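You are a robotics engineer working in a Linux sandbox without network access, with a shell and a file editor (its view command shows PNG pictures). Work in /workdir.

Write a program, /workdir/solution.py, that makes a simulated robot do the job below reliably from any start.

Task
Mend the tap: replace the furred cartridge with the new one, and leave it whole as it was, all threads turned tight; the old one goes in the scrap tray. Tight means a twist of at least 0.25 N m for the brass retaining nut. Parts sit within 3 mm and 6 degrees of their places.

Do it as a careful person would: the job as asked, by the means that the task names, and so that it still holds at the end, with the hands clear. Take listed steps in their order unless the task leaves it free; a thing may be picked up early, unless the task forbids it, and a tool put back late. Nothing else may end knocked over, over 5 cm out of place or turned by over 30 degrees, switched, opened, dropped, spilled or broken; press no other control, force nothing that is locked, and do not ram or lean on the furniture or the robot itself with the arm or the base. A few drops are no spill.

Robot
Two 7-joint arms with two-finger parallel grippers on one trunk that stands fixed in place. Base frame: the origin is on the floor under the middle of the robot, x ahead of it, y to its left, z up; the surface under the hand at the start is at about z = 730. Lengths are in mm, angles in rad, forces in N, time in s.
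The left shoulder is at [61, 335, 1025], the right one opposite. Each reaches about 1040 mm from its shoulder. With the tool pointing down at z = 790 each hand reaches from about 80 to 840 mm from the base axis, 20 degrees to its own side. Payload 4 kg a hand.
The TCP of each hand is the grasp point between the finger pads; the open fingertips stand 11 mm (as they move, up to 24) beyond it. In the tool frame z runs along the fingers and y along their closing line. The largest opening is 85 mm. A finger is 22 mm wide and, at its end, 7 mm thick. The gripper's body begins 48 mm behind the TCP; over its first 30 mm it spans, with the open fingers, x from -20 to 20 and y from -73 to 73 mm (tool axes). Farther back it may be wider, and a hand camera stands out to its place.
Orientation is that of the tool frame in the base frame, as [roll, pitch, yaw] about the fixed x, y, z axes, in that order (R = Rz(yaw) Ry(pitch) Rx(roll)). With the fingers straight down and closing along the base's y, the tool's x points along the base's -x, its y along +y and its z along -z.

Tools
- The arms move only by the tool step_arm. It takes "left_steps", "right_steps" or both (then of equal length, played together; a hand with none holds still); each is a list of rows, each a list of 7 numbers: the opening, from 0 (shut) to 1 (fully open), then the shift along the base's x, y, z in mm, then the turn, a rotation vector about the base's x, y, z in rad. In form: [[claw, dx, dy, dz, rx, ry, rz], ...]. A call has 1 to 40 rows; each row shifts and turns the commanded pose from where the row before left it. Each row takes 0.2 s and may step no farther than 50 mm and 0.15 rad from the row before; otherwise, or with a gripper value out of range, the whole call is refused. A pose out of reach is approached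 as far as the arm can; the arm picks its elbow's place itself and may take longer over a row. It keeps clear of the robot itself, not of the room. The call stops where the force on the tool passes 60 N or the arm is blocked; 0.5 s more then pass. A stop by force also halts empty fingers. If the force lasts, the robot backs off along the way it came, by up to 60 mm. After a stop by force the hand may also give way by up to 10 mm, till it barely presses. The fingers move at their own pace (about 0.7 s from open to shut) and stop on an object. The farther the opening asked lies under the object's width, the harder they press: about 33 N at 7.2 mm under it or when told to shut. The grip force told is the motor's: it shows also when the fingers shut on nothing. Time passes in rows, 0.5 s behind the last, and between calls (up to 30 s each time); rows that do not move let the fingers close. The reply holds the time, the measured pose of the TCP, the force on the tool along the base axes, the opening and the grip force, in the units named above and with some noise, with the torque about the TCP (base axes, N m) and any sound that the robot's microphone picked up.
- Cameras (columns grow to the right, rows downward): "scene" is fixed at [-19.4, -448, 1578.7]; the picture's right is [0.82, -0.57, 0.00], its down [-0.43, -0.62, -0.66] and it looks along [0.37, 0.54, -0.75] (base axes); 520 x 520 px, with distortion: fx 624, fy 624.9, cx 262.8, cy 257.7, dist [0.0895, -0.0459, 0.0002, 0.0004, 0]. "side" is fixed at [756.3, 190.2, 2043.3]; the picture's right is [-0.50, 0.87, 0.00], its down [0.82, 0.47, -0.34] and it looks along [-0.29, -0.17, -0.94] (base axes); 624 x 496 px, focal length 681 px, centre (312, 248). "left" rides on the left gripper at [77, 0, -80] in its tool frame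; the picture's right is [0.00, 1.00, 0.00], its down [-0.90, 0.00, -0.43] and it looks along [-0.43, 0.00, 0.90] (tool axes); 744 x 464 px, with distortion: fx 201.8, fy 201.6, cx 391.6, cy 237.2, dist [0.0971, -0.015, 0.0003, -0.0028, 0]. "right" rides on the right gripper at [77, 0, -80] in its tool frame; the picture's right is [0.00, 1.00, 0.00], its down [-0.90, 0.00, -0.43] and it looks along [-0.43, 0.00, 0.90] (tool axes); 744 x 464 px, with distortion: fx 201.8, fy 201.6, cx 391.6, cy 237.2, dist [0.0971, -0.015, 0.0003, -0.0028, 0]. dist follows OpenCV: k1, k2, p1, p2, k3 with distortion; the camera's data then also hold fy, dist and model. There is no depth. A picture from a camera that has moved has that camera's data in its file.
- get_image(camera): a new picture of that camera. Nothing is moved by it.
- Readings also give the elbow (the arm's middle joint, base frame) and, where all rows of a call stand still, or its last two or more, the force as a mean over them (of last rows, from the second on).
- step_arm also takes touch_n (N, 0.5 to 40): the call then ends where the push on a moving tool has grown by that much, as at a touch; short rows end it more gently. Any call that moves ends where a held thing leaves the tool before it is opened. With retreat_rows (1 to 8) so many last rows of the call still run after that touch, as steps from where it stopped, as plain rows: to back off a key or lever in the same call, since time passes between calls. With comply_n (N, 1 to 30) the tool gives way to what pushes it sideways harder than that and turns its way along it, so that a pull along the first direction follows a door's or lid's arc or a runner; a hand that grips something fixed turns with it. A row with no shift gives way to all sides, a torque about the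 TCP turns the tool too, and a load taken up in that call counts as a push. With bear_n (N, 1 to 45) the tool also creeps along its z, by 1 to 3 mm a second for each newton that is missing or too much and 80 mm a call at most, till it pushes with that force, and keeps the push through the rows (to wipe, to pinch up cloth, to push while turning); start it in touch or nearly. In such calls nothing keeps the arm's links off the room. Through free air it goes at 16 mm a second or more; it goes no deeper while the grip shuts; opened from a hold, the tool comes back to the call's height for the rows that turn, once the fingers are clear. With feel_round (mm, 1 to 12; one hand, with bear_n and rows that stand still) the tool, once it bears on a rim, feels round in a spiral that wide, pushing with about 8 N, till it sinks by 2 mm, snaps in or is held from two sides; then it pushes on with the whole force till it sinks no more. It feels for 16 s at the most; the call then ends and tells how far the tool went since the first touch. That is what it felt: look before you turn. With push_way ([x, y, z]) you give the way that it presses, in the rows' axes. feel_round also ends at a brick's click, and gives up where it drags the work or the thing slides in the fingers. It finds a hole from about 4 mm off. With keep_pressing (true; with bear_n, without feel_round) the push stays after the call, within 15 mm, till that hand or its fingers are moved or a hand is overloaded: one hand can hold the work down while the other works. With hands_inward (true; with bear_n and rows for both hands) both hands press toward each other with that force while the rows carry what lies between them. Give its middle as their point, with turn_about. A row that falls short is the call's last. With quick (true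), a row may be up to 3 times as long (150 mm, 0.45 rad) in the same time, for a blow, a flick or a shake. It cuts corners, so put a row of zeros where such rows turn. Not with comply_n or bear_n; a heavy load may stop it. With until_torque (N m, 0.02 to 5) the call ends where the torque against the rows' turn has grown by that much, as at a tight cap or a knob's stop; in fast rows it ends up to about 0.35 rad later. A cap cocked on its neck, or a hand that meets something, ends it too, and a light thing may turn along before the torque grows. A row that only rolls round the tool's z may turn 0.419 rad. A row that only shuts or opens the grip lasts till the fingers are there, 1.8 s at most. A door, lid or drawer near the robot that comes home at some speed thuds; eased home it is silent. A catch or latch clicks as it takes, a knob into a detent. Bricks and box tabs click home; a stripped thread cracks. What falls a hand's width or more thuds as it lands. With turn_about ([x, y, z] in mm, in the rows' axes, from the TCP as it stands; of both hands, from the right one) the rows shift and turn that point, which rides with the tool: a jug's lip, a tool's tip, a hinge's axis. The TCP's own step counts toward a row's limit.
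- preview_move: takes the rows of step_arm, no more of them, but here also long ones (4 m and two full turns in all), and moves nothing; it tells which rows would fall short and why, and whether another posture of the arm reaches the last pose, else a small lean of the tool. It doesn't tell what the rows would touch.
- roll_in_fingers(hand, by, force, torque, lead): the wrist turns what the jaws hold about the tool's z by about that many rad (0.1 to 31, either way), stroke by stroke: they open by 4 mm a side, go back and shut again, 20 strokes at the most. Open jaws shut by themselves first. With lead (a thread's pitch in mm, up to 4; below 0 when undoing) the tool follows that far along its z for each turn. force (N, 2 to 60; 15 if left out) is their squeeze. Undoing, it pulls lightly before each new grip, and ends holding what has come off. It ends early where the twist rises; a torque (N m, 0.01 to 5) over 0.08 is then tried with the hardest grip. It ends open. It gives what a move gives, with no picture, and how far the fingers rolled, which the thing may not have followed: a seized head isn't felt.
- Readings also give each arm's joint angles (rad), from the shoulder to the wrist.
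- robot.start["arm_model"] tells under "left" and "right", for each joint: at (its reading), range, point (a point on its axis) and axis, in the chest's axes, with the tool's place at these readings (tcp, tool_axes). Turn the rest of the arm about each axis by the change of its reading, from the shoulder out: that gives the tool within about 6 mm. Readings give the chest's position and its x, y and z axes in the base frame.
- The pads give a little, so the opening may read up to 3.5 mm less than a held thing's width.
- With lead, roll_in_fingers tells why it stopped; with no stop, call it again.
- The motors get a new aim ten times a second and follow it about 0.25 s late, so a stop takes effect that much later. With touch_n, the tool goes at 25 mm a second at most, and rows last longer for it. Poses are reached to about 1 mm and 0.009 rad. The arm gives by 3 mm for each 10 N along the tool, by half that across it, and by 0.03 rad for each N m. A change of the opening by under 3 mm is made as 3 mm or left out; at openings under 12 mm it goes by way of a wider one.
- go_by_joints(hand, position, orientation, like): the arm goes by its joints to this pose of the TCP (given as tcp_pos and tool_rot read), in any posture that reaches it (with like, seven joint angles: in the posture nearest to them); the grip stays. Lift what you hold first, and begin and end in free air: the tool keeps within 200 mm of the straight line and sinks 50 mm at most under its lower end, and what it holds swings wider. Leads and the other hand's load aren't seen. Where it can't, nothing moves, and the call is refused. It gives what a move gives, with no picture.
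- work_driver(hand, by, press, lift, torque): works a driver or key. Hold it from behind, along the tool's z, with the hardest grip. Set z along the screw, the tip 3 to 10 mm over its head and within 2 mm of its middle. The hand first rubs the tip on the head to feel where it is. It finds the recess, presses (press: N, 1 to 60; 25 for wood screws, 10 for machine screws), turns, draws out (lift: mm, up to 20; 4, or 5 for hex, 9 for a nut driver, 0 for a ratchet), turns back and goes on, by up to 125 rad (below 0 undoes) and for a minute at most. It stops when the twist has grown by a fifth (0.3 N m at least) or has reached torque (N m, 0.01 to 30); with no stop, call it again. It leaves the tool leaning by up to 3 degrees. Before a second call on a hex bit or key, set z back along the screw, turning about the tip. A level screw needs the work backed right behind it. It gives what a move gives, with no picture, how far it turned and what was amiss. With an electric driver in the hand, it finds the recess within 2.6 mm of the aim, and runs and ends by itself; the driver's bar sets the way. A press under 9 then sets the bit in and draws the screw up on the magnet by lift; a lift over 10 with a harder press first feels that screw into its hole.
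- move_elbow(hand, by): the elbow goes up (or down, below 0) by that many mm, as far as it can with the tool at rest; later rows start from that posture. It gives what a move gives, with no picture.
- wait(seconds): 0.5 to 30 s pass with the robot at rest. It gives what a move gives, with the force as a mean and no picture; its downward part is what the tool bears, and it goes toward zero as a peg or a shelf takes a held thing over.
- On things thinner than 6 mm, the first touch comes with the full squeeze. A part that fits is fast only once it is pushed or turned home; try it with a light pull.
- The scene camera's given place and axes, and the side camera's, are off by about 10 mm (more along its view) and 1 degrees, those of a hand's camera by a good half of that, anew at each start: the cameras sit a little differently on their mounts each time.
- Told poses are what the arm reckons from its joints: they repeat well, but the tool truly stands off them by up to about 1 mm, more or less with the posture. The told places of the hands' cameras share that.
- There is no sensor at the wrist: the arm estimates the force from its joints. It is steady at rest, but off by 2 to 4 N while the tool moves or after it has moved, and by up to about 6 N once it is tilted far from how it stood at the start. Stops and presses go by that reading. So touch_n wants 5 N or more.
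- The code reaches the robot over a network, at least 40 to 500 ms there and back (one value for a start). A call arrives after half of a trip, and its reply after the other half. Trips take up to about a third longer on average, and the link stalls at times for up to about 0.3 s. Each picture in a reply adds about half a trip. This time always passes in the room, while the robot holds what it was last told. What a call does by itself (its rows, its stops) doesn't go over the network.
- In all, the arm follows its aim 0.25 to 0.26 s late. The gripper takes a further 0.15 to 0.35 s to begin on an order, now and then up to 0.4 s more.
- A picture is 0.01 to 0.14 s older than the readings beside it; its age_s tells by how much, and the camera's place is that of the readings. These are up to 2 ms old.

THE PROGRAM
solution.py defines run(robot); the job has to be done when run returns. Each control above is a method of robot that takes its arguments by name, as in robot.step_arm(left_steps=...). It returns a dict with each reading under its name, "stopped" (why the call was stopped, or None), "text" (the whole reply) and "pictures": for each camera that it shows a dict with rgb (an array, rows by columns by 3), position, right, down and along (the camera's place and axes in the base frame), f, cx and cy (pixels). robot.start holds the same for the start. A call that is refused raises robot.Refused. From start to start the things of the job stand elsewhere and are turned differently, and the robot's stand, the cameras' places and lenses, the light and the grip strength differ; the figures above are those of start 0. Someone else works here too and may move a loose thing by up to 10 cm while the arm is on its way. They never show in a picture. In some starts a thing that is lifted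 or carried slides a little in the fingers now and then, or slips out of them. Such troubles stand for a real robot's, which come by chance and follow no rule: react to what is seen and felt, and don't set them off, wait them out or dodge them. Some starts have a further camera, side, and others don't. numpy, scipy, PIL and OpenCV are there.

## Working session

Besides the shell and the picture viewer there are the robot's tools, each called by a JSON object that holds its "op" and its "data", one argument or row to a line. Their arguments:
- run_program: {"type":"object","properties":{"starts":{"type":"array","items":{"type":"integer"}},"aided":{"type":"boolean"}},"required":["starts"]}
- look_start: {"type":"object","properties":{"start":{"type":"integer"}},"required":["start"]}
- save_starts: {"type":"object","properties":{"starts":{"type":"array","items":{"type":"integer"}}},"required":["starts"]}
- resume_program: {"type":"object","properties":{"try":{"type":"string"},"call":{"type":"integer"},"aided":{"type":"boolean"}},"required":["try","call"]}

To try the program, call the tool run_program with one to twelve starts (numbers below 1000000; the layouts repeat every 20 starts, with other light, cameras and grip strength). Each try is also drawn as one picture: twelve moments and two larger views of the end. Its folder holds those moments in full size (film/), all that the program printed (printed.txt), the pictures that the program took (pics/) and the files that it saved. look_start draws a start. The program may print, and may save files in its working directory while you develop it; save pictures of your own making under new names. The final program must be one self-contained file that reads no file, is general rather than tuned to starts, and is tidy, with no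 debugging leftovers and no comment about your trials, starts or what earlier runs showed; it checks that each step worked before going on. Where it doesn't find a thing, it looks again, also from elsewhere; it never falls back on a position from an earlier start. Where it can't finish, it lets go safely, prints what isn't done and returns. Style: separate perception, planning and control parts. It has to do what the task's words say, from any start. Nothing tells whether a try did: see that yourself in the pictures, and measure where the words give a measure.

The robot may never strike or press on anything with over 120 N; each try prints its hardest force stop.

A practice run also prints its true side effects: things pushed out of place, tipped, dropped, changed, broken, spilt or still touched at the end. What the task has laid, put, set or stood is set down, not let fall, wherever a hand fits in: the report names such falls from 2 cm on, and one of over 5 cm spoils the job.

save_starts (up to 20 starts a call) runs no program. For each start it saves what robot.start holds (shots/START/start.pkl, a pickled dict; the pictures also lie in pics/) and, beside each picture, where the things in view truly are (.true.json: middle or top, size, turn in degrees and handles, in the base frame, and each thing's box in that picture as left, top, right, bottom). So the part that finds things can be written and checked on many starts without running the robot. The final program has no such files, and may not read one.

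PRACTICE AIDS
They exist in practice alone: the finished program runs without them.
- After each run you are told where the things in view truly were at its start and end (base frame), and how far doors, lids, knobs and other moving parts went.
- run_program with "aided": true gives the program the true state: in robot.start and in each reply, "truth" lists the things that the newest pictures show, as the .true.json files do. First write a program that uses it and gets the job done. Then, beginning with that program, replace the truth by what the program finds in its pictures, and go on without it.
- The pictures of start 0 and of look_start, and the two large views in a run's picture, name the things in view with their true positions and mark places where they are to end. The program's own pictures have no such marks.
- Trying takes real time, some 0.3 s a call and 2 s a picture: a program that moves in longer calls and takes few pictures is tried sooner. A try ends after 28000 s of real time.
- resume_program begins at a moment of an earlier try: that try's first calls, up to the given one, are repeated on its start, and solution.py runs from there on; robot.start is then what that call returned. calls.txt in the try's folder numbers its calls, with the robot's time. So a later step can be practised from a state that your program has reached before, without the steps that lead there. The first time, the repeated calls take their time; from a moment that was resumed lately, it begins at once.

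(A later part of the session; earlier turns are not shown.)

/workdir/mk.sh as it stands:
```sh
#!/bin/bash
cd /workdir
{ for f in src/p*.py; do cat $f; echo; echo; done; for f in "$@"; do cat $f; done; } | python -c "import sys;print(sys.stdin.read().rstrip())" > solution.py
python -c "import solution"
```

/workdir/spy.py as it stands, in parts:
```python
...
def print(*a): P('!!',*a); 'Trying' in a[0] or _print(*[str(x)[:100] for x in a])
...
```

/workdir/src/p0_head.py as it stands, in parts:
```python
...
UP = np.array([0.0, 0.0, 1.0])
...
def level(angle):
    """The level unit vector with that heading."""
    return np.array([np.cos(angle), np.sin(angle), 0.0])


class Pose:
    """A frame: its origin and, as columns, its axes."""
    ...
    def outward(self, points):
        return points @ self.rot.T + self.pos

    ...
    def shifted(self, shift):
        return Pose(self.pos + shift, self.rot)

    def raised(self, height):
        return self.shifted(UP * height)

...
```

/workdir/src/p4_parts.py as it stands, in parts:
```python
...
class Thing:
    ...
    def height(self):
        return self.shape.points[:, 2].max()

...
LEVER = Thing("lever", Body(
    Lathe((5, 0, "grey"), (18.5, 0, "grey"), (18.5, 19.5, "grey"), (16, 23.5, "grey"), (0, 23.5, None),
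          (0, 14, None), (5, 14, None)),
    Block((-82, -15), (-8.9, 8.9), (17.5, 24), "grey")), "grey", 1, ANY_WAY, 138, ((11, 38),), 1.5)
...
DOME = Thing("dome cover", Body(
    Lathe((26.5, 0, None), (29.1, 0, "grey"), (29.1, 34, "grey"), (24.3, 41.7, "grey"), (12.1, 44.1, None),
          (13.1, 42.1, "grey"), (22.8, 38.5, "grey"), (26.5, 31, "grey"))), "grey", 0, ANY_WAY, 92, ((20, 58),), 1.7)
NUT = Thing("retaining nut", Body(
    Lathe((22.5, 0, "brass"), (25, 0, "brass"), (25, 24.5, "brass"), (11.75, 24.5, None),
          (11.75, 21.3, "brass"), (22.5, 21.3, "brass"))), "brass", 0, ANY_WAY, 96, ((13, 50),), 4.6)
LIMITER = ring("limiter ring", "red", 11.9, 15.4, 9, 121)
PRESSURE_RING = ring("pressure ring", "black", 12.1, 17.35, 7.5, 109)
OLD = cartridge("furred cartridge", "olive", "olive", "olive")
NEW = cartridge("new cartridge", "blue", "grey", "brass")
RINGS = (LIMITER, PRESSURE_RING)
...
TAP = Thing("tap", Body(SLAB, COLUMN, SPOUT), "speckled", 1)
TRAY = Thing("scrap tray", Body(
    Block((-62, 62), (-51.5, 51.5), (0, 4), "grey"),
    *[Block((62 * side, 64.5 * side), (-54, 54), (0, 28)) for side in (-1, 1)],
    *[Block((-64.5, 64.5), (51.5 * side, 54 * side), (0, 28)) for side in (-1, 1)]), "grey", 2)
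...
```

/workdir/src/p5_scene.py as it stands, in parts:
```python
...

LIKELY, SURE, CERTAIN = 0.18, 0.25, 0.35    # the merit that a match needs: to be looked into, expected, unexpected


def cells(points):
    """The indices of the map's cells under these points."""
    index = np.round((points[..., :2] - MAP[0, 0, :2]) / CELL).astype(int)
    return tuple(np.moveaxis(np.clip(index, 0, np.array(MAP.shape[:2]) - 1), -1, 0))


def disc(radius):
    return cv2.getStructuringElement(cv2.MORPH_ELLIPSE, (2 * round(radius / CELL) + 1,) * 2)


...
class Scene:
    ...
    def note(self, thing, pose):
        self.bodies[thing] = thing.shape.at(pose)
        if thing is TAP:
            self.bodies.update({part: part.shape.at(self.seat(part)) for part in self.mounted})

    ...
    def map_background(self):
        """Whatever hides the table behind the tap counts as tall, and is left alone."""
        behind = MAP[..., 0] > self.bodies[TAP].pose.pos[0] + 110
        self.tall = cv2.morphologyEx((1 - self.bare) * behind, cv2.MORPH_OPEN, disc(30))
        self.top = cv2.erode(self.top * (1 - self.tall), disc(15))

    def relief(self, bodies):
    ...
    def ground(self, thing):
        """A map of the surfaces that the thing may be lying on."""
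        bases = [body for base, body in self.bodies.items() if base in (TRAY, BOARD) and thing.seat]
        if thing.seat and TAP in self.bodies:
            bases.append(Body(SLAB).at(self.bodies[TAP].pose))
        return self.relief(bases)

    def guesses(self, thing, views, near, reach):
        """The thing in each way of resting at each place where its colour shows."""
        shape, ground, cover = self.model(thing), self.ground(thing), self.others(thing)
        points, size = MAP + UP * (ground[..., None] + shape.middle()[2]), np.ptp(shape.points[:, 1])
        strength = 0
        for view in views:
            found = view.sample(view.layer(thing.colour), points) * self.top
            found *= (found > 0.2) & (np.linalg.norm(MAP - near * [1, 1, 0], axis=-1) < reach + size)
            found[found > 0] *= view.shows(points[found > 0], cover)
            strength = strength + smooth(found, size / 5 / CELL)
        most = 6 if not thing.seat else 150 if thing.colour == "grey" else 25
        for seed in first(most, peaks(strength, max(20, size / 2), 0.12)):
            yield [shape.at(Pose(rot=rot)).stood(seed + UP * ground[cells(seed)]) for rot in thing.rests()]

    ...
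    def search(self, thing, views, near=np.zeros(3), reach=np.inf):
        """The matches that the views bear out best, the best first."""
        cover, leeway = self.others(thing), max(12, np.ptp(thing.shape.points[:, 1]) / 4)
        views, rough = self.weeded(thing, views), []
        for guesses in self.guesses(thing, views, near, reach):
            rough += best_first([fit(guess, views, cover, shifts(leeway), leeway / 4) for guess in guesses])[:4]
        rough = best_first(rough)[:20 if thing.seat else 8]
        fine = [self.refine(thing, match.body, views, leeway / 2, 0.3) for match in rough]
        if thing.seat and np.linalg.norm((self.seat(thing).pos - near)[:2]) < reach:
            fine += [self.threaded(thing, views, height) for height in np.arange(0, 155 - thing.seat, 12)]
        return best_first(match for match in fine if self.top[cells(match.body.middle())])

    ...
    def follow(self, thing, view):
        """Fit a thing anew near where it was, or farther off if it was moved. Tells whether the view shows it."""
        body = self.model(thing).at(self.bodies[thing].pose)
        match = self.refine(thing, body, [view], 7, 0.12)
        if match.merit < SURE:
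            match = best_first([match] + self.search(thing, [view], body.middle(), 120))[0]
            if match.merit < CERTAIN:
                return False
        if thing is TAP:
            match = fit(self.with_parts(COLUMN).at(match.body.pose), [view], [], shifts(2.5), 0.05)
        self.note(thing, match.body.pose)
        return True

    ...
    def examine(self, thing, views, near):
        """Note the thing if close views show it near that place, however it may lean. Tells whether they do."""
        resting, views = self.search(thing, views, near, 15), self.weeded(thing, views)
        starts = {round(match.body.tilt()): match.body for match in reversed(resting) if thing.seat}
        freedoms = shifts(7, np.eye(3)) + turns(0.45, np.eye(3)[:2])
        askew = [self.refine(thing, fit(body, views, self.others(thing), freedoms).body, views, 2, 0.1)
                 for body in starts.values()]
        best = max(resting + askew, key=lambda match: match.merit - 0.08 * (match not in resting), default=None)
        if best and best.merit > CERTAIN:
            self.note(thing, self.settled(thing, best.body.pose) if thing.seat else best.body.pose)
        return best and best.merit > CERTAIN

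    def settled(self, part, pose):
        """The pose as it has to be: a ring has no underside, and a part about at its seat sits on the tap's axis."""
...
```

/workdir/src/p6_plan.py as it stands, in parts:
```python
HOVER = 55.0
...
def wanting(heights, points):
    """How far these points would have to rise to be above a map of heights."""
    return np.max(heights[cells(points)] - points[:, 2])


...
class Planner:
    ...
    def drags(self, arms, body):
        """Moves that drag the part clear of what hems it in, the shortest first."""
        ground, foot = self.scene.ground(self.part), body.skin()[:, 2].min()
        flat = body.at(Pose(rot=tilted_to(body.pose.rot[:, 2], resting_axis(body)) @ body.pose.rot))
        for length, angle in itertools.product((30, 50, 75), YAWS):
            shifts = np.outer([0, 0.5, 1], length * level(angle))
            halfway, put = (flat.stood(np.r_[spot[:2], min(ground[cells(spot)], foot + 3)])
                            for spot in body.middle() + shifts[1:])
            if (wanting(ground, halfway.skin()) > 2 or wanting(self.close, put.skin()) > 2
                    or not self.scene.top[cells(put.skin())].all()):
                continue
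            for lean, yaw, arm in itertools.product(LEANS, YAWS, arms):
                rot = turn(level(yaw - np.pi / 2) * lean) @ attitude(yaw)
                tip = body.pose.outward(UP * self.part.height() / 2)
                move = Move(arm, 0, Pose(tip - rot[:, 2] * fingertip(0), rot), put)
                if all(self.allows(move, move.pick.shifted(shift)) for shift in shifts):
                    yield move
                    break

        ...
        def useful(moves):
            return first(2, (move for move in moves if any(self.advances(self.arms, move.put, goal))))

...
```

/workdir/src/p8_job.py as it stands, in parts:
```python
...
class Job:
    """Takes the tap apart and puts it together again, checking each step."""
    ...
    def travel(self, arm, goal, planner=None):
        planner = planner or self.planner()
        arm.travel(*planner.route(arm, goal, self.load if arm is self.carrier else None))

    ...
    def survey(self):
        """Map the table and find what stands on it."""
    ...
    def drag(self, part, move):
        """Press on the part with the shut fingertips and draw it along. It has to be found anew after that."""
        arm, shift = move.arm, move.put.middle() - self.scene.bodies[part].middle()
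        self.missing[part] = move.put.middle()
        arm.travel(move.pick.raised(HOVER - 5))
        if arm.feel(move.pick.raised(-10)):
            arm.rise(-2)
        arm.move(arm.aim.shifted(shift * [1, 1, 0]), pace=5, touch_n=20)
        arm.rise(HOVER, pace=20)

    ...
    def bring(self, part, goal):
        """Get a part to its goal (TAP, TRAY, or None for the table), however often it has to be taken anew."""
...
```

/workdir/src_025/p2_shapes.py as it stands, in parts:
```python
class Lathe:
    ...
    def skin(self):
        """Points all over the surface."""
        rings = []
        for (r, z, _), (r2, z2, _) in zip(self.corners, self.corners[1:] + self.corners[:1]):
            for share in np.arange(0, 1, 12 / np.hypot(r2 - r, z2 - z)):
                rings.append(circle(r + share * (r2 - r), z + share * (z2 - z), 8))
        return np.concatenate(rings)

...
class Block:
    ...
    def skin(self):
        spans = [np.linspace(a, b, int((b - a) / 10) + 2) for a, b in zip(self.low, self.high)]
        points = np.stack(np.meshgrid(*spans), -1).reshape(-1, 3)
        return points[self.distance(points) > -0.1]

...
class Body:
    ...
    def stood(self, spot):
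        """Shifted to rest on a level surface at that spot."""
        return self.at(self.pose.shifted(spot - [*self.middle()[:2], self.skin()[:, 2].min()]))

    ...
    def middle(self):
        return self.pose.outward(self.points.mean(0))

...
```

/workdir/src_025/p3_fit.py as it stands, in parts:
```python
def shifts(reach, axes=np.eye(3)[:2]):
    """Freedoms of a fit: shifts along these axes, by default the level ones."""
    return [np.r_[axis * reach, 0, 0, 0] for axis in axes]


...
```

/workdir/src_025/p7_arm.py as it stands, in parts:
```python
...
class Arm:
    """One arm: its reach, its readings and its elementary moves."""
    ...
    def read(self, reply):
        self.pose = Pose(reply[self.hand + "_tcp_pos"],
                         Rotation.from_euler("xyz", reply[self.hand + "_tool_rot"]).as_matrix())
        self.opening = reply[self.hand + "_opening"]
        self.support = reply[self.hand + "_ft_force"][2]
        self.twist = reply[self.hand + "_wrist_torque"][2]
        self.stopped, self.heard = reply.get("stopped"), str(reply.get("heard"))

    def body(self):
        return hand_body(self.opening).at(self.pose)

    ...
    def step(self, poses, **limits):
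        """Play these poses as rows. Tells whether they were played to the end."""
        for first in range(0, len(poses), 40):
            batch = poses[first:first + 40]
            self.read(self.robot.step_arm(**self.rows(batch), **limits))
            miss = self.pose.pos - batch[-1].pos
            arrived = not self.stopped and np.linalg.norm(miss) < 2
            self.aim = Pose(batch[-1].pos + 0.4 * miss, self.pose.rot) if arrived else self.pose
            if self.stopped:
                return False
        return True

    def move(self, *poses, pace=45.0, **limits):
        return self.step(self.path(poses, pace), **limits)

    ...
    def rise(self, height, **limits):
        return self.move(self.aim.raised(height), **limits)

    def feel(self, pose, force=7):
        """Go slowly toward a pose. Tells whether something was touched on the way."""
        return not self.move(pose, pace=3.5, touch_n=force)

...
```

```bash
cd /workdir && python - <<'E'
import glob,re
for f in sorted(glob.glob('runs/0[23][0-9]_*/out.txt')):
    if f[5:8]<'024': continue
    prev=''
    for l in open(f):
        m=re.match(r'\* examine (.*?) True (\S+).*err \[(.*?)\] tilt (\S+)',l)
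        if m:
            e=max(abs(float(x)) for x in m[3].split()); a,b=m[4].split('/')
            if e>5 or (abs(float(a)-float(b))>15 and abs(180-float(a)-float(b))>15): print(f[5:17],m[1],m[3],m[4],prev[2:70])
        prev=l.strip()
E
grep -E '^(\*|!!)' runs/031_start131/out.txt | tail -42 | head -24 | cut -c1-150
```

```text
024_start110 pressure ring -1.3 -3.5 -6.2 23/125 search pressure ring ['m0.24(e0.27 w0.18 c0.81 s0.61) [534.  59. 734
024_start110 pressure ring  0.1 -3.7 -3.9 21/125 search pressure ring ['m0.26(e0.28 w0.20 c0.80 s0.61) [537.  59. 740
024_start110 pressure ring -0.7 -3.6 -5.4 23/125 search pressure ring ['m0.25(e0.30 w0.19 c0.76 s0.61) [536.  59. 734
024_start110 pressure ring -1.  -3.3 -6.  23/125 search pressure ring ['m0.26(e0.29 w0.20 c0.79 s0.61) [535.  59. 734
024_start110 pressure ring -0.7 -3.3 -4.9 26/125 search pressure ring ['m0.26(e0.30 w0.20 c0.79 s0.61) [535.  59. 734
024_start110 pressure ring -1.  -3.8 -5.8 27/125 search pressure ring ['m0.25(e0.30 w0.19 c0.78 s0.61) [536.  59. 734
024_start110 pressure ring -0.5 -3.7 -5.7 22/125 search pressure ring ['m0.24(e0.29 w0.18 c0.78 s0.61) [535.  59. 734
024_start110 pressure ring -0.6 -3.5 -4.8 26/125 search pressure ring ['m0.26(e0.29 w0.20 c0.77 s0.61) [535.  59. 734
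025_start116 lever 105.6 675.8  -2.6 90/177 search lever ['m0.35(e0.35 w0.29 c0.47 s1.00) [230. 671. 748.]'] err
025_start122 retaining nut  26.7   4.6 -14.8 180/0 search retaining nut ['m0.63(e0.63 w0.62 c0.65 s1.00) [ 389. -140.  
030_start122 retaining nut -67.   -1.1  -8.8 180/156 search retaining nut ['m0.61(e0.61 w0.60 c0.68 s1.00) [ 423. -182.  
031_start125 retaining nut  -42.  -164.5 -166.8 180/1 search retaining nut ['m0.49(e0.49 w0.38 c0.62 s0.88) [ 489. -234.  
031_start125 limiter ring -0.1  0.2  0.1 39/0 search limiter ring ['m0.21(e0.21 w0.16 c0.62 s1.00) [ 298. -353.  7
031_start125 limiter ring -0.8  0.3 -1.  39/0 search limiter ring ['m0.19(e0.21 w0.15 c0.61 s1.00) [ 297. -353.  7
031_start125 limiter ring -0.1  0.3  0.5 31/0 search limiter ring ['m0.18(e0.21 w0.14 c0.66 s1.00) [ 301. -352.  7
031_start125 limiter ring 0.1 0.7 0.8 32/0 search limiter ring ['m0.20(e0.20 w0.15 c0.66 s1.00) [ 302. -352.  7
031_start125 limiter ring 0.  0.4 0.7 32/0 search limiter ring ['m0.18(e0.21 w0.14 c0.65 s1.00) [ 301. -352.  7
031_start125 limiter ring -0.1  0.  -0.4 39/0 search limiter ring ['m0.18(e0.21 w0.14 c0.62 s1.00) [ 297. -353.  7
031_start125 limiter ring -0.7 -0.3 -0.8 39/0 search limiter ring ['m0.20(e0.21 w0.15 c0.63 s1.00) [ 298. -352.  7
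031_start125 limiter ring  0.1 -0.   0.3 28/0 search limiter ring ['m0.19(e0.20 w0.14 c0.67 s1.00) [ 302. -350.  7
031_start125 limiter ring -0.1 -0.1  0.1 33/0 search limiter ring ['m0.19(e0.21 w0.14 c0.67 s1.00) [ 302. -351.  7
031_start125 limiter ring -0.6 -0.4 -0.8 28/0 search limiter ring ['m0.20(e0.21 w0.16 c0.65 s1.00) [ 302. -350.  7
031_start125 limiter ring -0.2 -0.1  0.3 29/0 search limiter ring ['m0.18(e0.21 w0.14 c0.67 s1.00) [ 302. -351.  7
!! DROP advance/set_down/travel 12 13 [322.1, -118.8, 811.2] 56.8
!! Trying again: the right hand did not arrive (xxxxxxxxxxxxxxxxxxxxxxxxxxxxDROPPED by hook)
* search dome cover ['m0.33(e0.33 w0.38 c0.52 s1.00) [ 316. -115.  759.]'] err [-1.9  2.8  1. ] tilt 90/90 20s
* search dome cover ['m0.40(e0.40 w0.33 c0.42 s1.00) [ 318. -118.  759.]'] err [-0.8  1.1  1. ] tilt 90/90 6s
* examine dome cover True m0.35(e0.40 w0.27 c0.60 s1.00) err [-0.8  1.1  1. ] tilt 90/90
* plan dome cover right [ 322. -118.  767.] [-0.01  0.01  0.66] -> [348. 108. 730.] 0 True   0.3s
* follow dome cover True m0.49(e0.49 w0.44 c0.57 s1.00) err [-0.3  0.9  1. ] tilt 90/90 0s
* plan dome cover right [ 322. -118.  767.] [-0.01  0.01  0.66] -> [348. 108. 730.] 0 True   0.2s
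* gripped dome cover True m0.45(e0.48 w0.50 c0.38 s0.99) err [-0.3  0.4  1. ] tilt 90/90 moved [0.  0.4 0. ]
* held dome cover m0.69(e0.69 w0.67 c0.59 s0.99) -> m0.69(e0.69 w0.67 c0.59 s0.99) moved [ 0.   0.  -1.2] 0.0deg err [-1.5  0.3 -1.2] tilt 0/1
* follow dome cover True m0.63(e0.63 w0.63 c0.49 s1.00) err [-0.8 -0.4  0. ] tilt 0/0 0s
* plan limiter ring right [480. -18. 876.] [ 0.  0. -0.] -> [ 450. -225.  730.] 0 True   0.2s
* follow tap True m0.46(e0.46 w0.46 c0.64 s2.41) err [-1.1  0.6 -0.5] tilt 0/0 0s
* plan limiter ring right [480. -19. 876.] [ 0.  0. -0.] -> [ 450. -225.  730.] 0 True   0.1s
* gripped limiter ring True m0.32(e0.32 w0.33 c0.64 s0.75) err [-0.3  0.8  0.5] tilt 0/0 moved [0.3 0.2 0. ]
* held limiter ring m0.53(e0.55 w0.41 c0.75 s1.00) -> m0.53(e0.55 w0.41 c0.75 s1.00) moved [0.  0.  0.4] 0.0deg err [-0.4  0.3 -0.2] tilt 0/0
* follow limiter ring True m0.49(e0.49 w0.49 c0.79 s1.00) err [-0.6  0.4  0.5] tilt 0/0 0s
* plan retaining nut right [480. -19. 851.] [ 0.  0. -0.] -> [ 324. -120.  730.] 0 True   0.1s
* follow tap True m0.46(e0.46 w0.47 c0.65 s2.21) err [-1.5  1.4 -0.5] tilt 0/0 0s
* plan retaining nut right [480. -19. 851.] [ 0.  0. -0.] -> [ 324. -120.  730.] 0 True   0.1s
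* gripped retaining nut True m0.72(e0.72 w0.68 c0.86 s0.75) err [-0.8  0.7  0.2] tilt 0/0 moved [ 0.4 -0.8  0. ]
!! DROP advance/set_down/travel 6 25 [448.5, -38.6, 925.5] 49.5
!! Trying again: the right hand did not arrive (xxxxxxxxxxxxxxxxxxxxxxxxxxxxDROPPED by hook)
* search retaining nut ['m0.24(e0.45 w0.43 c0.21 s1.00) [480. -19. 852.]'] err [211.8  90.4 836.8] tilt 0/0 4s
```

```bash
cd /workdir && cat res.py cfg.py; sed -n 80,90p runs/031_start128/calls.txt | cut -c1-150; grep -n 'DROP' -A8 runs/031_start124/out.txt | tail -9 | cut -c1-120
```

```text
def _run(robot):
    job=Job(robot); job.scene.mounted=MOUNTED; job.survey()
    for p,xy in LOOSE: job.missing[p]=np.array([*xy,740.])
    try:
        for s in STEPS: job.bring(*s)
        print('done')
    except (Lost,Setback) as e: print(f'Stopped {e}')

MOUNTED=[NEW,PRESSURE_RING]; LOOSE=[(NUT,(490,-181))]; STEPS=[(NUT,TAP),(LIMITER,TAP),(DOME,TAP),(LEVER,TAP)]
_survey=Job.survey
def survey(s):
    _survey(s)
    for p,xyz in ((LEVER,(506,-207,730)),(DOME,(379,18,730)),(LIMITER,(567,69,730)),(OLD,(506,-384,734))):
        s.scene.note(p,Pose(np.array(xyz)+[31*(p is LEVER),0,0]))
Job.survey=survey
80 287.8 s preview_move
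81 294.1 s step_arm
82 294.4 s get_image
83 295.0 s preview_move
84 295.9 s step_arm
85 299.2 s step_arm
86 300.1 s step_arm
87 304.0 s step_arm
88 305.3 s step_arm
89 309.1 s step_arm
90 309.2 s get_image
256:!! Trying again: the right hand did not arrive (xxxxxxxxxxxxxxxxxxxxxxxxxxxxDROPPED by hook)
257-  #223 t426 let_go r [515.7, -73.4, 857.3] F [1.1, 1.2, 2.1] Tz -0.08 op 0.0   
258-  #224 t427 let_go r [515.7, -73.4, 857.3] F [1.1, 1.1, 2.1] Tz -0.09 op 14.8   
259-  #225 t428 let_go r [515.5, -73.2, 912.7] F [0.9, -0.7, 2.1] Tz -0.03 op 14.8   
260-  #226 t432 let_go/send_home/travel r [480.4, -334.6, 1079.8] F [0.4, 2.7, 1.1] Tz 0.08 op 14.8   
261-  #227 t434 let_go/send_home r [480.3, -335.2, 1080.0] F [-1.4, 0.6, 1.2] Tz 0.18 op 14.8   
262-  #228 t439 advance/find/look_at/travel r [514.5, -74.0, 980.2] F [0.3, 0.5, 3.3] Tz 0.28 op 85.1   
263-  #229 pic34 advance/find/look_at/look/picture
264-* search pressure ring ['m0.17(e0.47 w0.39 c0.14 s0.77) [630. -70. 845.]'] err [78.7 46.4 97.9] tilt 0/90 3s
```

```bash
cd /workdir && cat > e1.py <<'E'

def _run(robot):
    arm=Arm(robot,'right'); arm.claw=0
    arm.move(arm.aim.shifted(np.array([30,-52,0])*.8),pace=5,bear_n=10)
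    arm.rise(HOVER,pace=20)
    arm.travel(arm.aim.raised(100)); robot.get_image(camera='right')
E
./mk.sh spy.py e1.py
```

```text
(no output)
```

{"op": "resume_program", "data": {
  "try": "031_start128",
  "call": 85,
  "aided": true
}}

```text
start 128: the program ran to its end; ended at 305 s after 4 calls; force stops 0; side effects: none; picture: runs/032_start128/film.png
truly, at the start (base frame, mm): new cartridge middle [576.0, 320.0, 769.0], turned -19.0 degrees; chrome dome cover middle [531.0, 80.0, 845.0], turned -90.0 degrees; chrome tap lever middle [500.0, 80.0, 881.0], turned -90.0 degrees; scrap tray top [465.0, -201.0, 734.0], turned -54.0 degrees; spares board middle [455.0, 322.0, 734.0], turned -63.0 degrees; mixer tap body middle [515.0, 80.0, 783.0], turned -90.0 degrees; scrap tray middle [465.0, -201.0, 744.0], turned -54.0 degrees
truly, at the end (base frame, mm): new cartridge middle [576.0, 320.0, 769.0], turned -19.0 degrees; red limiter ring middle [531.0, 80.0, 855.0], turned -90.0 degrees; chrome dome cover middle [531.0, 80.0, 845.0], turned -90.0 degrees; chrome tap lever middle [520.0, -16.0, 746.0], turned -72.0 degrees; furred cartridge middle [531.0, 80.0, 841.0], turned -90.0 degrees; scrap tray top [465.0, -201.0, 734.0], turned -54.0 degrees; mixer tap body middle [515.0, 80.0, 783.0], turned -90.0 degrees; mixer tap leaflet middle [792.0, 38.0, 863.0], turned -99.0 degrees; scrap tray middle [465.0, -201.0, 744.0], turned -54.0 degrees; spares board middle [455.0, 322.0, 734.0], turned -63.0 degrees
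```

```bash
cd /workdir && cat runs/032_start128/out.txt | cut -c1-150
```

```text
  #1 t302  r [573.2, -32.2, 786.1] F [0.5, 2.4, 3.5] Tz -0.22 op 0.0   
  #2 t303  r [572.0, -32.7, 838.7] F [0.9, -0.6, -0.8] Tz -0.04 op 0.0   
  #3 t305  r [571.6, -33.1, 939.4] F [-0.2, 0.8, -3.3] Tz -0.2 op 0.0   
  #4 pic0 
cpu 0.429422688
```

```bash
cd /workdir && python - <<'E'
import glob,re,collections
D=collections.defaultdict(list)
for f in sorted(glob.glob('runs/0[23][0-9]_*/out.txt')):
    if f[5:8]<'021': continue
    L=[l for l in open(f) if l.startswith('*')]
    for a,b in zip(L,L[1:]):
        m=re.match(r"\* search (.*?) \['m(\S+?)\(.*err \[(.*?)\]",a)
        if m:
            e=max(abs(float(x)) for x in m[3].split())
            D[m[1],'close' if b.startswith('* examine') else 'follow' if b.startswith('* follow') else 'far', e>20].append(float(m[2]))
for k,v in sorted(D.items()):
    v=sorted(v); print(k,len(v),v[-6:] if k[2] else v[:6])
E
```

```text
('dome cover', 'close', False) 15 [0.4, 0.48, 0.56, 0.56, 0.56, 0.56]
('dome cover', 'far', False) 15 [0.33, 0.35, 0.5, 0.51, 0.52, 0.52]
('dome cover', 'follow', False) 2 [0.41, 0.48]
('furred cartridge', 'close', False) 12 [0.32, 0.32, 0.33, 0.33, 0.33, 0.34]
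('furred cartridge', 'far', False) 11 [0.15, 0.25, 0.25, 0.28, 0.3, 0.3]
('furred cartridge', 'far', True) 1 [0.49]
('lever', 'close', False) 46 [0.51, 0.6, 0.62, 0.62, 0.65, 0.65]
('lever', 'close', True) 21 [0.22, 0.22, 0.25, 0.27, 0.32, 0.35]
('lever', 'far', False) 46 [0.51, 0.55, 0.55, 0.56, 0.56, 0.56]
('lever', 'far', True) 10 [0.22, 0.24, 0.24, 0.28, 0.32, 0.35]
('lever', 'follow', False) 2 [0.64, 0.67]
('lever', 'follow', True) 1 [0.23]
('limiter ring', 'close', False) 30 [0.18, 0.18, 0.18, 0.18, 0.19, 0.19]
('limiter ring', 'close', True) 1 [0.03]
('limiter ring', 'far', False) 37 [0.11, 0.12, 0.12, 0.13, 0.13, 0.13]
('limiter ring', 'far', True) 10 [0.08, 0.08, 0.09, 0.11, 0.21, 0.37]
('limiter ring', 'follow', True) 1 [0.04]
('new cartridge', 'close', False) 9 [0.46, 0.47, 0.47, 0.48, 0.5, 0.6]
('new cartridge', 'far', False) 44 [0.23, 0.24, 0.3, 0.32, 0.32, 0.33]
('pressure ring', 'close', False) 65 [0.17, 0.19, 0.19, 0.19, 0.21, 0.23]
('pressure ring', 'close', True) 29 [0.18, 0.19, 0.19, 0.19, 0.19, 0.21]
('pressure ring', 'far', False) 55 [0.18, 0.19, 0.19, 0.2, 0.21, 0.21]
('pressure ring', 'far', True) 15 [0.23, 0.24, 0.24, 0.24, 0.25, 0.26]
('pressure ring', 'follow', False) 3 [0.61, 0.61, 0.72]
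('retaining nut', 'close', False) 31 [0.3, 0.31, 0.31, 0.31, 0.31, 0.31]
('retaining nut', 'close', True) 14 [0.21, 0.22, 0.25, 0.49, 0.61, 0.63]
('retaining nut', 'far', False) 31 [0.36, 0.36, 0.37, 0.37, 0.37, 0.37]
('retaining nut', 'far', True) 17 [0.24, 0.26, 0.28, 0.41, 0.58, 0.65]
('scrap tray', 'far', False) 35 [0.43, 0.43, 0.44, 0.45, 0.46, 0.47]
('spares board', 'far', False) 35 [0.46, 0.54, 0.57, 0.61, 0.64, 0.68]
('tap', 'close', False) 1 [0.41]
('tap', 'far', False) 36 [0.25, 0.27, 0.27, 0.28, 0.28, 0.28]
('tap', 'follow', False) 1 [0.26]
```

```bash
cd /workdir && cp -r src src_031 && python - <<'E'
import re
def sub(f,a,b,n=1):
    s=open(f).read(); assert s.count(a)>=1,(f,a); assert n==0 or s.count(a)==n,(f,a,s.count(a)); open(f,'w').write(s.replace(a,b))
f='src/p5_scene.py'
sub(f,'''LIKELY, SURE, CERTAIN = 0.18, 0.25, 0.35    # the merit that a match needs: to be looked into, expected, unexpected
''','''LIKELY, SURE = 0.18, 0.25   # the merit that a match needs to be looked into, and to be believed where it is expected


def certain(thing):
    """The merit that an unexpected match needs: much else is grey, and olive stands out little from wood."""
    return {"grey": 0.36, "olive": 0.26}.get(thing.colour, 0.31)
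''')
sub(f,'match.merit < CERTAIN','match.merit < certain(thing)')
sub(f,'''        if best and best.merit > CERTAIN:
            self.note(thing, self.settled(thing, best.body.pose) if thing.seat else best.body.pose)
        return best and best.merit > CERTAIN
''','''        if not best or best.merit < certain(thing):
            return False
        self.note(thing, self.settled(thing, best.body.pose) if thing.seat else best.body.pose)
        return True
''')
sub(f,'''        self.top = cv2.erode(self.top * (1 - self.tall), disc(15))
''','''        self.top = self.top * (1 - self.tall)

    def inland(self, margin):
        """A map of the table's top without a margin along its edges."""
        return cv2.erode(self.top, disc(margin))

    def range(self, thing):
        """A map of where the thing is looked for; the floor beyond the edge might pass for a grey one."""
        return self.inland(15) if thing.colour == "grey" else cv2.dilate(self.top, disc(6))
''')
sub(f,"points) * self.top\n","points) * self.range(thing)\n")
sub(f,"if self.top[cells(match.body.middle())])","if self.range(thing)[cells(match.body.middle())])")
f='src/p6_plan.py'
sub(f,'''        ground, foot = self.scene.ground(self.part), body.skin()[:, 2].min()
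''','''        ground, inland, heights = self.scene.ground(self.part), self.scene.inland(25), body.skin()[:, 2]
        tip = np.r_[body.pose.outward(UP * self.part.height() / 2)[:2], heights.max() - 4]
''')
sub(f,'''            shifts = np.outer([0, 0.5, 1], length * level(angle))
            halfway, put = (flat.stood(np.r_[spot[:2], min(ground[cells(spot)], foot + 3)])
                            for spot in body.middle() + shifts[1:])
            if (wanting(ground, halfway.skin()) > 2 or wanting(self.close, put.skin()) > 2
                    or not self.scene.top[cells(put.skin())].all()):
''','''            ways = np.outer([0, 0.5, 1], length * level(angle))
            halfway, put = (flat.stood(np.r_[spot[:2], min(ground[cells(spot)], heights.min() + 3)])
                            for spot in body.middle() + ways[1:])
            if (wanting(ground, halfway.skin()) > 2 or wanting(self.close, put.skin()) > 2
                    or not inland[cells(put.skin())].all()):
''')
sub(f,'''                tip = body.pose.outward(UP * self.part.height() / 2)
                move =''','''                move =''')
sub(f,"move.pick.shifted(shift)) for shift in shifts)","move.pick.shifted(way)) for way in ways)")
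f='src/p8_job.py'
sub(f,'''        if arm.feel(move.pick.raised(-10)):
            arm.rise(-2)
        arm.move(arm.aim.shifted(shift * [1, 1, 0]), pace=5, touch_n=20)
''','''        if arm.feel(move.pick.raised(-20), 6):
            arm.move(arm.aim.shifted(shift * [1, 1, 0]), pace=5, bear_n=10)
''')
f='src/p7_arm.py'
sub(f,'''        for first in range(0, len(poses), 40):
            batch = poses[first:first + 40]
''','''        for begin in range(0, len(poses), 40):
            batch = poses[begin:begin + 40]
''')
E
sed -i 's/def range(self, thing)/def haunts(self, thing)/; s/self\.range(thing)/self.haunts(thing)/g' src/p5_scene.py
cat > res.py <<'E'

def _run(robot):
    job=Job(robot); job.scene.mounted=MOUNTED; job.survey()
    for p,xyz in PARKED: job.scene.note(p,Pose(np.array(xyz)+[31*(p is LEVER),0,0]))
    for p,xy in LOOSE: job.missing[p]=np.array([*xy,740.])
    try:
        for s in STEPS: job.bring(*s)
        print('done')
    except (Lost,Setback) as e: print(f'Stopped {e}')
E
cat > cfg.py <<'E'

MOUNTED=[OLD]; LOOSE=[(PRESSURE_RING,(516,-73))]; STEPS=[(PRESSURE_RING,None)]
PARKED=[(LIMITER,(492,-3,730)),(NUT,(473,-167,730)),(DOME,(651,-309,730)),(LEVER,(610,-205,730))]
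E
./mk.sh spy.py res.py cfg.py; sed -n 222,230p runs/031_start124/calls.txt
```

```text
222 424.8 s step_arm
223 425.6 s step_arm
224 426.7 s step_arm
225 427.9 s step_arm
226 432.0 s step_arm
227 434.1 s go_by_joints
228 439.0 s step_arm
229 439.1 s get_image
230 445.8 s step_arm
```

{"op": "resume_program", "data": {
  "try": "031_start124",
  "call": 227,
  "aided": true
}}

```text
start 124: the program ran to its end; ended at 732 s after 129 calls; force stops 0; side effects: none; picture: runs/033_start124/film.png
truly, at the start (base frame, mm): new cartridge middle [465.0, 299.0, 769.0], turned 154.0 degrees; chrome dome cover middle [631.0, -70.0, 845.0], turned -90.0 degrees; chrome tap lever middle [600.0, -70.0, 881.0], turned -90.0 degrees; scrap tray top [513.0, -376.0, 734.0], turned -56.0 degrees; scrap tray middle [513.0, -376.0, 744.0], turned -56.0 degrees; mixer tap body middle [615.0, -70.0, 783.0], turned -90.0 degrees; spares board middle [543.0, 158.0, 734.0], turned -80.0 degrees
truly, at the end (base frame, mm): new cartridge middle [465.0, 299.0, 769.0], turned 154.0 degrees; black pressure ring middle [461.0, -77.0, 734.0], turned 55.0 degrees; red limiter ring middle [492.0, -3.0, 734.0], turned -63.0 degrees; brass retaining nut middle [438.0, -257.0, 742.0], turned -110.0 degrees; chrome dome cover middle [651.0, -309.0, 752.0], turned -90.0 degrees; chrome tap lever middle [610.0, -205.0, 743.0], turned -92.0 degrees; furred cartridge middle [631.0, -70.0, 841.0], turned -89.0 degrees; scrap tray top [513.0, -376.0, 734.0], turned -56.0 degrees; mixer tap body middle [615.0, -70.0, 783.0], turned -89.0 degrees; spares board middle [543.0, 158.0, 734.0], turned -80.0 degrees; scrap tray middle [513.0, -376.0, 744.0], turned -56.0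 degrees; mixer tap leaflet middle [887.0, -118.0, 863.0], turned -93.0 degrees
done
```

```bash
cd /workdir && grep -E '^(\*|!!)|drag |take' runs/033_start124/out.txt | cut -c1-170
```

```text
* search tap ['m0.28(e0.28 w0.26 c0.72 s2.59) [623. -71. 772.]'] err [-3.  -1.  -0.5] tilt 0/0 13s
* search scrap tray ['m0.51(e0.51 w0.51 c0.98 s1.80) [ 512. -374.  739.]'] err [-1.3  2.5  0. ] tilt 0/0 5s
* search spares board ['m0.74(e0.74 w0.71 c0.92 s1.00) [540. 156. 734.]'] err [-3.1 -2.2  0. ] tilt 0/0 2s
* search new cartridge ['m0.40(e0.40 w0.32 c0.62 s1.00) [462. 296. 761.]'] err [-3.2 -2.8  0.5] tilt 0/0 15s
* search pressure ring ['m0.16(e0.16 w0.14 c0.71 s1.00) [371.  -4. 734.]'] err [-180.2  112.1  -13.2] tilt 0/90 2s
* search pressure ring ['m0.20(e0.20 w0.18 c0.46 s0.81) [569. -57. 752.]'] err [18.  59.1  5.2] tilt 0/90 2s
* search pressure ring ['m0.24(e0.30 w0.18 c0.60 s0.96) [ 557. -113.  765.]'] err [ 5.7  3.  18.4] tilt 90/90 3s
* examine pressure ring False m0.14(e0.23 w0.19 c0.34 s0.42) 
* search pressure ring ['m0.22(e0.22 w0.17 c0.81 s1.00) [382.  -7. 747.]'] err [-1.688e+02  1.087e+02 -1.000e-01] tilt 90/90 2s
* examine pressure ring False m-0.10(e0.53 w-0.08 c0.71 s1.00) 
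* search pressure ring ['m0.25(e0.25 w0.19 c0.40 s0.95) [588. -94. 765.]'] err [36.9 22.2 18.4] tilt 90/90 2s
* search pressure ring ['m0.51(e0.51 w0.49 c0.71 s0.66) [ 549. -116.  747.]'] err [-1.6 -0.4 -0.1] tilt 90/90 3s
* examine pressure ring True m0.38(e0.38 w0.31 c0.65 s0.98) err [-1.6 -0.4 -0.1] tilt 90/90
!! Trying again: there is no way to move the pressure ring
* search pressure ring ['m0.26(e0.26 w0.31 c0.59 s1.00) [382. -22. 747.]'] err [-1.686e+02  9.420e+01 -1.000e-01] tilt 90/90 2s
* search pressure ring ['m0.17(e0.18 w0.13 c0.47 s1.00) [382.  24. 747.]'] err [-1.694e+02  1.399e+02 -1.000e-01] tilt 90/90 2s
* examine pressure ring False m0.07(e0.48 w0.05 c0.37 s1.00) 
* search pressure ring ['m0.20(e0.21 w0.25 c0.41 s0.57) [565. -12. 747.]'] err [ 1.430e+01  1.035e+02 -1.000e-01] tilt 90/90 4s
* examine pressure ring False m0.03(e0.23 w0.15 c0.27 s0.14) 
* search pressure ring ['m0.52(e0.52 w0.52 c0.75 s0.69) [ 549. -116.  747.]'] err [-1.7 -0.2 -0.1] tilt 90/90 3s
* examine pressure ring True m0.38(e0.39 w0.29 c0.65 s1.00) err [-1.7 -0.2 -0.1] tilt 90/90
* plan pressure ring right [ 549. -116.  784.] [ 0.  0. -0.] -> [ 538. -142.  747.] 90 False drag  0.4s
* follow pressure ring True m0.58(e0.58 w0.53 c0.69 s0.71) err [-1.3 -0.3 -0.1] tilt 90/90 0s
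* plan pressure ring right [ 550. -116.  784.] [ 0.  0. -0.] -> [ 538. -142.  747.] 90 False drag  0.4s
  #69 t625 advance/drag r [549.7, -116.6, 834.9] F [0.1, 0.0, 2.0] Tz 0.26 op 0.0   
  #70 t629 advance/drag r [549.6, -116.5, 787.0] F [0.2, -0.6, 4.0] Tz 0.3 op 0.0 d): the force on the tool changed by as mu  
  #71 t631 advance/drag r [534.6, -142.6, 782.7] F [3.3, 3.6, 2.6] Tz 0.16 op 0.0   
  #72 t632 advance/drag r [534.6, -142.4, 838.8] F [0.8, 1.8, 1.9] Tz 0.22 op 0.0   
* search pressure ring ['m0.44(e0.44 w0.41 c0.73 s1.00) [ 531. -126.  734.]'] err [-2.1 -0.3 -0.2] tilt 0/180 2s
* search pressure ring ['m0.54(e0.54 w0.49 c0.75 s1.00) [ 531. -126.  734.]'] err [-2.2  0.  -0.2] tilt 0/180 3s
* examine pressure ring True m0.55(e0.55 w0.50 c0.75 s1.00) err [-2.2  0.  -0.2] tilt 0/180
* plan pressure ring right [ 520. -132.  757.] [ 0.52  0.15 -0.26] -> [459. -78. 730.] 0 True   0.2s
* follow pressure ring True m0.62(e0.62 w0.56 c0.81 s1.00) err [-1.5 -0.5 -0.2] tilt 0/180 0s
* plan pressure ring right [ 521. -132.  757.] [ 0.52  0.15 -0.26] -> [459. -78. 730.] 0 True   0.2s
  #83 t651 advance/take r [521.0, -132.2, 807.2] F [1.2, 0.7, 1.5] Tz 0.24 op 55.2   
  #84 t653 advance/take r [520.6, -132.6, 764.2] F [0.6, 3.4, 3.1] Tz 0.14 op 55.2   
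  #85 t654 advance/take r [521.4, -131.9, 757.6] F [0.1, 3.4, 2.4] Tz 0.12 op 55.2   
  #86 t655 advance/take r [520.9, -133.2, 757.4] F [-0.6, 3.7, 2.4] Tz -0.01 op 55.2   
  #87 t656 advance/take r [521.4, -132.4, 757.4] F [0.4, 2.3, 2.1] Tz 0.02 op 55.2   
  #88 t658 advance/take r [522.7, -131.5, 762.3] F [-0.1, 2.3, 10.1] Tz 0.13 op 0.0   
!! Trying again: the fingers shut to 0.0 mm on the pressure ring
* search pressure ring ['m0.40(e0.40 w0.38 c0.76 s1.00) [ 535. -120.  734.]'] err [-1.4 -0.5 -0.2] tilt 0/180 2s
* search pressure ring ['m0.54(e0.54 w0.51 c0.76 s0.95) [ 535. -120.  734.]'] err [-1.2 -0.3 -0.2] tilt 0/180 2s
* examine pressure ring True m0.53(e0.53 w0.53 c0.70 s0.96) err [-1.2 -0.3 -0.2] tilt 0/180
* plan pressure ring right [ 535. -120.  758.] [-1.57  0.   -0.  ] -> [ 535. -150.  730.] 0 False drag  0.4s
* follow pressure ring True m0.64(e0.64 w0.56 c0.75 s1.00) err [-0.3  0.8 -0.2] tilt 0/180 0s
* plan pressure ring right [ 536. -119.  758.] [-1.57  0.   -0.  ] -> [ 521. -145.  730.] 0 False drag  0.4s
  #103 t688 advance/drag r [535.4, -118.6, 807.8] F [0.8, 0.7, 1.3] Tz 0.18 op 0.0   
  #104 t691 advance/drag r [535.3, -118.8, 761.8] F [0.8, 1.8, 3.4] Tz 0.38 op 0.0 d): the force on the tool changed by as mu  
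  #105 t693 advance/drag r [523.7, -143.2, 760.7] F [1.8, 4.5, 10.9] Tz 0.01 op 0.0   
  #106 t695 advance/drag r [520.5, -145.0, 811.2] F [1.8, 1.1, 0.8] Tz 0.11 op 0.0   
* search pressure ring ['m0.56(e0.56 w0.54 c0.62 s1.00) [ 523. -144.  734.]'] err [-0.4 -0.5 -0.2] tilt 0/180 2s
* search pressure ring ['m0.65(e0.65 w0.61 c0.70 s1.00) [ 522. -144.  734.]'] err [-0.8 -0.5 -0.2] tilt 0/180 3s
* examine pressure ring True m0.65(e0.65 w0.61 c0.70 s1.00) err [-0.8 -0.5 -0.2] tilt 0/180
* plan pressure ring right [ 522. -144.  755.] [ 0.52  0.   -0.  ] -> [459. -78. 730.] 0 True   0.2s
* follow pressure ring True m0.67(e0.67 w0.64 c0.64 s1.00) err [-0.8 -0.6 -0.2] tilt 0/180 0s
* plan pressure ring right [ 522. -145.  755.] [ 0.52  0.   -0.  ] -> [459. -78. 730.] 0 True   0.2s
  #117 t716 advance/take r [522.4, -144.6, 805.2] F [1.1, 3.0, 1.8] Tz 0.35 op 55.2   
  #118 t719 advance/take r [522.0, -144.3, 762.7] F [0.6, 0.4, 0.8] Tz 0.27 op 55.2   
  #119 t720 advance/take r [522.3, -144.6, 754.7] F [1.0, 1.0, 1.9] Tz 0.29 op 55.2   
  #120 t722 advance/take r [522.1, -144.4, 754.8] F [1.0, 1.0, 2.1] Tz 0.3 op 34.7   
  #121 pic33 advance/take/look/picture
* gripped pressure ring True m0.58(e0.60 w0.44 c0.66 s1.00) err [-0.7 -0.4 -0.2] tilt 0/180 moved [0.1 0.1 0. ]
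  #122 t723 advance/take r [522.1, -144.7, 769.8] F [-0.6, 2.1, 1.8] Tz 0.18 op 34.7   
* held pressure ring m0.66(e0.71 w0.51 c0.74 s1.00) -> m0.66(e0.71 w0.51 c0.74 s1.00) moved [0.  0.  0.1] 0.0deg err [-1.1  0.  -0.1] tilt 0/180
* follow pressure ring True m0.65(e0.65 w0.61 c0.71 s1.00) err [-1.6 -0.5 -0.2] tilt 0/180 0s
!! done
```

```bash
cd /workdir && cat > ed.py <<'E'
def sub(f,a,b,n=1):
    f='/workdir/src/'+f; import glob; f,=glob.glob(f+'*')
    s=open(f).read(); assert s.count(a)>=1,(f,a); assert n==0 or s.count(a)==n,(f,a,s.count(a)); open(f,'w').write(s.replace(a,b))
E
python - <<'E'
from ed import sub
sub('p6','''        choices = []
        for arm, closing, lean, aside in itertools.product(arms, closings, leans, (0, 8, -8)):''','''        choices, asides = [], (0,) if self.part in RINGS else (0, 8, -8)
        for arm, closing, lean, aside in itertools.product(arms, closings, leans, asides):''')
sub('p6','''            yield from useful(self.drags(arms, body))
''','''            yield from useful(self.drags(arms, body))
            yield from self.drags(arms, body)
''')
E
grep -n 'plan limiter' -B3 runs/031_start125/out.txt | sed -n 20,26p | cut -c1-120; grep -n 'DROP' -A7 runs/031_start130/out.txt | tail -8 | cut -c1-100;  grep -n 'DROP' -A9 runs/031_start128/out.txt | tail -10 | cut -c1-100
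cat > cfg.py <<'E'

MOUNTED=[NEW,PRESSURE_RING,NUT]; LOOSE=[(LIMITER,(459,-207))]; STEPS=[(LIMITER,TAP)]
PARKED=[(OLD,(535,-315,734)),(DOME,(376,18,730)),(LEVER,(512,70,730))]
E
./mk.sh spy.py res.py cfg.py
```

```text
674-* follow tap True m0.47(e0.47 w0.48 c0.68 s2.31) err [-1.6  0.2 -0.5] tilt 0/0 0s
675-* seated retaining nut True m0.44(e0.44 w0.42 c0.68 s0.86) [ 0.   0.  -1.4] [826.0, 851.0]
676:* plan limiter ring right [ 459. -207.  755.] [ 0.  0. -0.] -> [531. -70. 851.] 0 True   0.1s
--
692-  #587 pic97 advance/find/look_at/look/picture
693-* search limiter ring ['m0.21(e0.21 w0.16 c0.62 s1.00) [ 298. -353.  745.]'] err [ 2.7  1.4 11.3] tilt 90/0 1s
694-* examine limiter ring True m0.48(e0.48 w0.42 c0.79 s1.00) err [-0.1  0.2  0.1] tilt 39/0
364:!! Trying again: the right hand did not arrive (xxxxxxxxxxxxxxxxxxxxxxxxxxxxDROPPED by hook)
365-  #311 t619 let_go r [433.2, -87.4, 806.9] F [1.2, -0.4, 0.4] Tz -0.05 op 36.4   
366-  #312 t620 let_go r [432.5, -87.9, 861.6] F [0.1, 1.1, -0.2] Tz -0.09 op 36.4   
367-  #313 t625 let_go/send_home/travel r [480.5, -335.4, 1080.1] F [-0.7, -0.2, 0.5] Tz 0.02 op 36.
368-  #314 t626 let_go/send_home r [480.4, -335.4, 1080.1] F [-0.5, -0.2, 0.7] Tz 0.02 op 36.4   
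369-  #315 t630 advance/find/look_at/travel r [431.4, -87.5, 980.0] F [-0.7, -0.8, -2.0] Tz 0.11 op 
370-  #316 pic55 advance/find/look_at/look/picture
371-* search furred cartridge ['m0.30(e0.30 w0.23 c0.82 s1.00) [431. -88. 761.]'] err [-1.6 -0.7  0.
50:!! Trying again: the left hand did not arrive (xxxxxxxxxxxxxxxxxxxxxxxxxxxxDROPPED by hook)
51-  #44 t108 let_go l [525.7, 11.4, 912.0] F [-0.7, -1.8, -0.2] Tz 0.15 op 0.0   
52-  #45 t109 let_go l [525.7, 11.4, 912.0] F [-0.7, -1.7, -0.2] Tz 0.16 op 14.9   
53-  #46 t110 let_go l [525.5, 12.2, 966.7] F [-1.9, -2.2, -0.7] Tz 0.11 op 14.9   
54-  #47 t115 let_go/send_home/travel l [478.8, 334.9, 1080.5] F [0.5, -0.7, -0.3] Tz 0.05 op 14.9  
55-  #48 t116 let_go/send_home l [480.4, 335.2, 1079.5] F [-0.3, 0.0, 0.5] Tz -0.01 op 14.9   
56-  #49 t121 advance/find/look_at/travel l [524.7, 11.5, 979.8] F [-1.4, -0.8, 0.2] Tz 0.2 op 85.1 
57-  #50 pic7 advance/find/look_at/look/picture
58-* search lever ['m0.62(e0.68 w0.48 c0.84 s0.97) [523.  17. 763.]'] err [-3.1 -0.3  1.5] tilt 0/16
59-  #51 t156 advance/find/look_at/send_home/travel l [480.2, 335.0, 1079.4] F [0.8, 1.0, 0.0] Tz 0.
```

```bash
cd /workdir && sed -n 681,688p runs/031_start125/out.txt | cut -c1-110
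```

```text
!! Trying again: the limiter ring is not where it was
  #578 t1103 let_go r [458.8, -207.0, 810.4] F [0.3, 0.7, 2.7] Tz 0.07 op 65.6   
  #579 t1105 let_go r [458.7, -206.9, 864.6] F [-1.8, -0.8, 1.0] Tz -0.04 op 65.6   
  #580 t1108 let_go/send_home/travel r [479.4, -335.0, 1079.8] F [0.0, 0.9, 2.8] Tz 0.13 op 65.6   
  #581 t1109 let_go/send_home r [480.2, -335.3, 1079.9] F [0.0, 0.8, 1.5] Tz 0.06 op 65.6   
  #582 t1113 advance/find/look_at/travel r [459.0, -206.8, 980.2] F [-1.0, 0.8, 1.9] Tz -0.02 op 85.3   
  #583 pic95 advance/find/look_at/look/picture
* search limiter ring ['m0.24(e0.24 w0.24 c0.51 s0.59) [ 303. -347.  745.]'] err [ 8.1  6.4 11.3] tilt 90/0 2s
```

{"op": "resume_program", "data": {
  "try": "031_start125",
  "call": 581,
  "aided": true
}}

```text
start 125: the program ran to its end; ended at 1226 s after 63 calls; force stops 0; side effects: none; picture: runs/034_start125/film.png
truly, at the start (base frame, mm): new cartridge middle [537.0, 193.0, 747.0], turned 104.0 degrees; chrome dome cover middle [531.0, -70.0, 845.0], turned -90.0 degrees; chrome tap lever middle [500.0, -70.0, 881.0], turned -90.0 degrees; scrap tray top [531.0, -312.0, 734.0], turned -123.0 degrees; spares board middle [424.0, 217.0, 734.0], turned -78.0 degrees; mixer tap body middle [515.0, -70.0, 783.0], turned -90.0 degrees; scrap tray middle [531.0, -312.0, 744.0], turned -123.0 degrees
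truly, at the end (base frame, mm): new cartridge middle [532.0, -70.0, 841.0], turned -80.0 degrees; red limiter ring middle [531.0, -70.0, 855.0], turned 49.0 degrees; brass retaining nut middle [532.0, -70.0, 838.0], turned -118.0 degrees; chrome dome cover middle [376.0, 18.0, 752.0], turned -90.0 degrees; chrome tap lever middle [512.0, 70.0, 743.0], turned -93.0 degrees; furred cartridge middle [535.0, -315.0, 773.0], turned -98.0 degrees; scrap tray top [535.0, -315.0, 734.0], turned -125.0 degrees; mixer tap body middle [516.0, -70.0, 783.0], turned -90.0 degrees; mixer tap leaflet middle [803.0, -50.0, 863.0], turned -98.0 degrees; scrap tray middle [535.0, -315.0, 744.0], turned -125.0 degrees; spares board middle [424.0, 217.0, 734.0], turned -78.0 degrees
done
```

```bash
cd /workdir && cat > cfg.py <<'E'

MOUNTED=[]; LOOSE=[(OLD,(433,-87))]; STEPS=[(OLD,TRAY)]
PARKED=[(PRESSURE_RING,(662,-154,730)),(LIMITER,(580,-156,730)),(NUT,(470,-176,730)),(DOME,(412,41,730)),(LEVER,(526,117,730))]
E
./mk.sh spy.py res.py cfg.py
```

```text
(no output)
```

{"op": "resume_program", "data": {
  "try": "031_start130",
  "call": 314,
  "aided": true
}}

```text
start 130: the program ran to its end; ended at 715 s after 35 calls; force stops 0; side effects: none; picture: runs/035_start130/film.png
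truly, at the start (base frame, mm): new cartridge middle [417.0, 271.0, 777.0], turned 142.0 degrees; chrome dome cover middle [581.0, -20.0, 845.0], turned -90.0 degrees; chrome tap lever middle [550.0, -20.0, 881.0], turned -90.0 degrees; scrap tray top [609.0, -295.0, 734.0], turned -89.0 degrees; spares board middle [478.0, 246.0, 734.0], turned -69.0 degrees; scrap tray middle [609.0, -295.0, 744.0], turned -89.0 degrees; mixer tap body middle [565.0, -20.0, 783.0], turned -90.0 degrees; mixer tap leaflet middle [862.0, -95.0, 863.0], turned -82.0 degrees
truly, at the end (base frame, mm): new cartridge middle [417.0, 271.0, 777.0], turned 142.0 degrees; black pressure ring middle [662.0, -154.0, 734.0], turned -90.0 degrees; red limiter ring middle [580.0, -156.0, 734.0], turned -90.0 degrees; brass retaining nut middle [470.0, -176.0, 742.0], turned -99.0 degrees; chrome dome cover middle [412.0, 41.0, 752.0], turned -90.0 degrees; chrome tap lever middle [526.0, 117.0, 743.0], turned -91.0 degrees; furred cartridge middle [610.0, -295.0, 773.0], turned -79.0 degrees; scrap tray top [609.0, -295.0, 734.0], turned -89.0 degrees; scrap tray middle [609.0, -295.0, 744.0], turned -89.0 degrees; mixer tap body middle [565.0, -20.0, 783.0], turned -90.0 degrees; mixer tap leaflet middle [862.0, -95.0, 863.0], turned -82.0 degrees; spares board middle [478.0, 246.0, 734.0], turned -69.0 degrees
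done
```

```bash
cd /workdir && cat > cfg.py <<'E'

MOUNTED=[OLD,PRESSURE_RING,NUT,LIMITER,DOME]; LOOSE=[(LEVER,(525,11))]; STEPS=[(LEVER,None)]
PARKED=[]
E
./mk.sh spy.py res.py cfg.py
```

```text
(no output)
```

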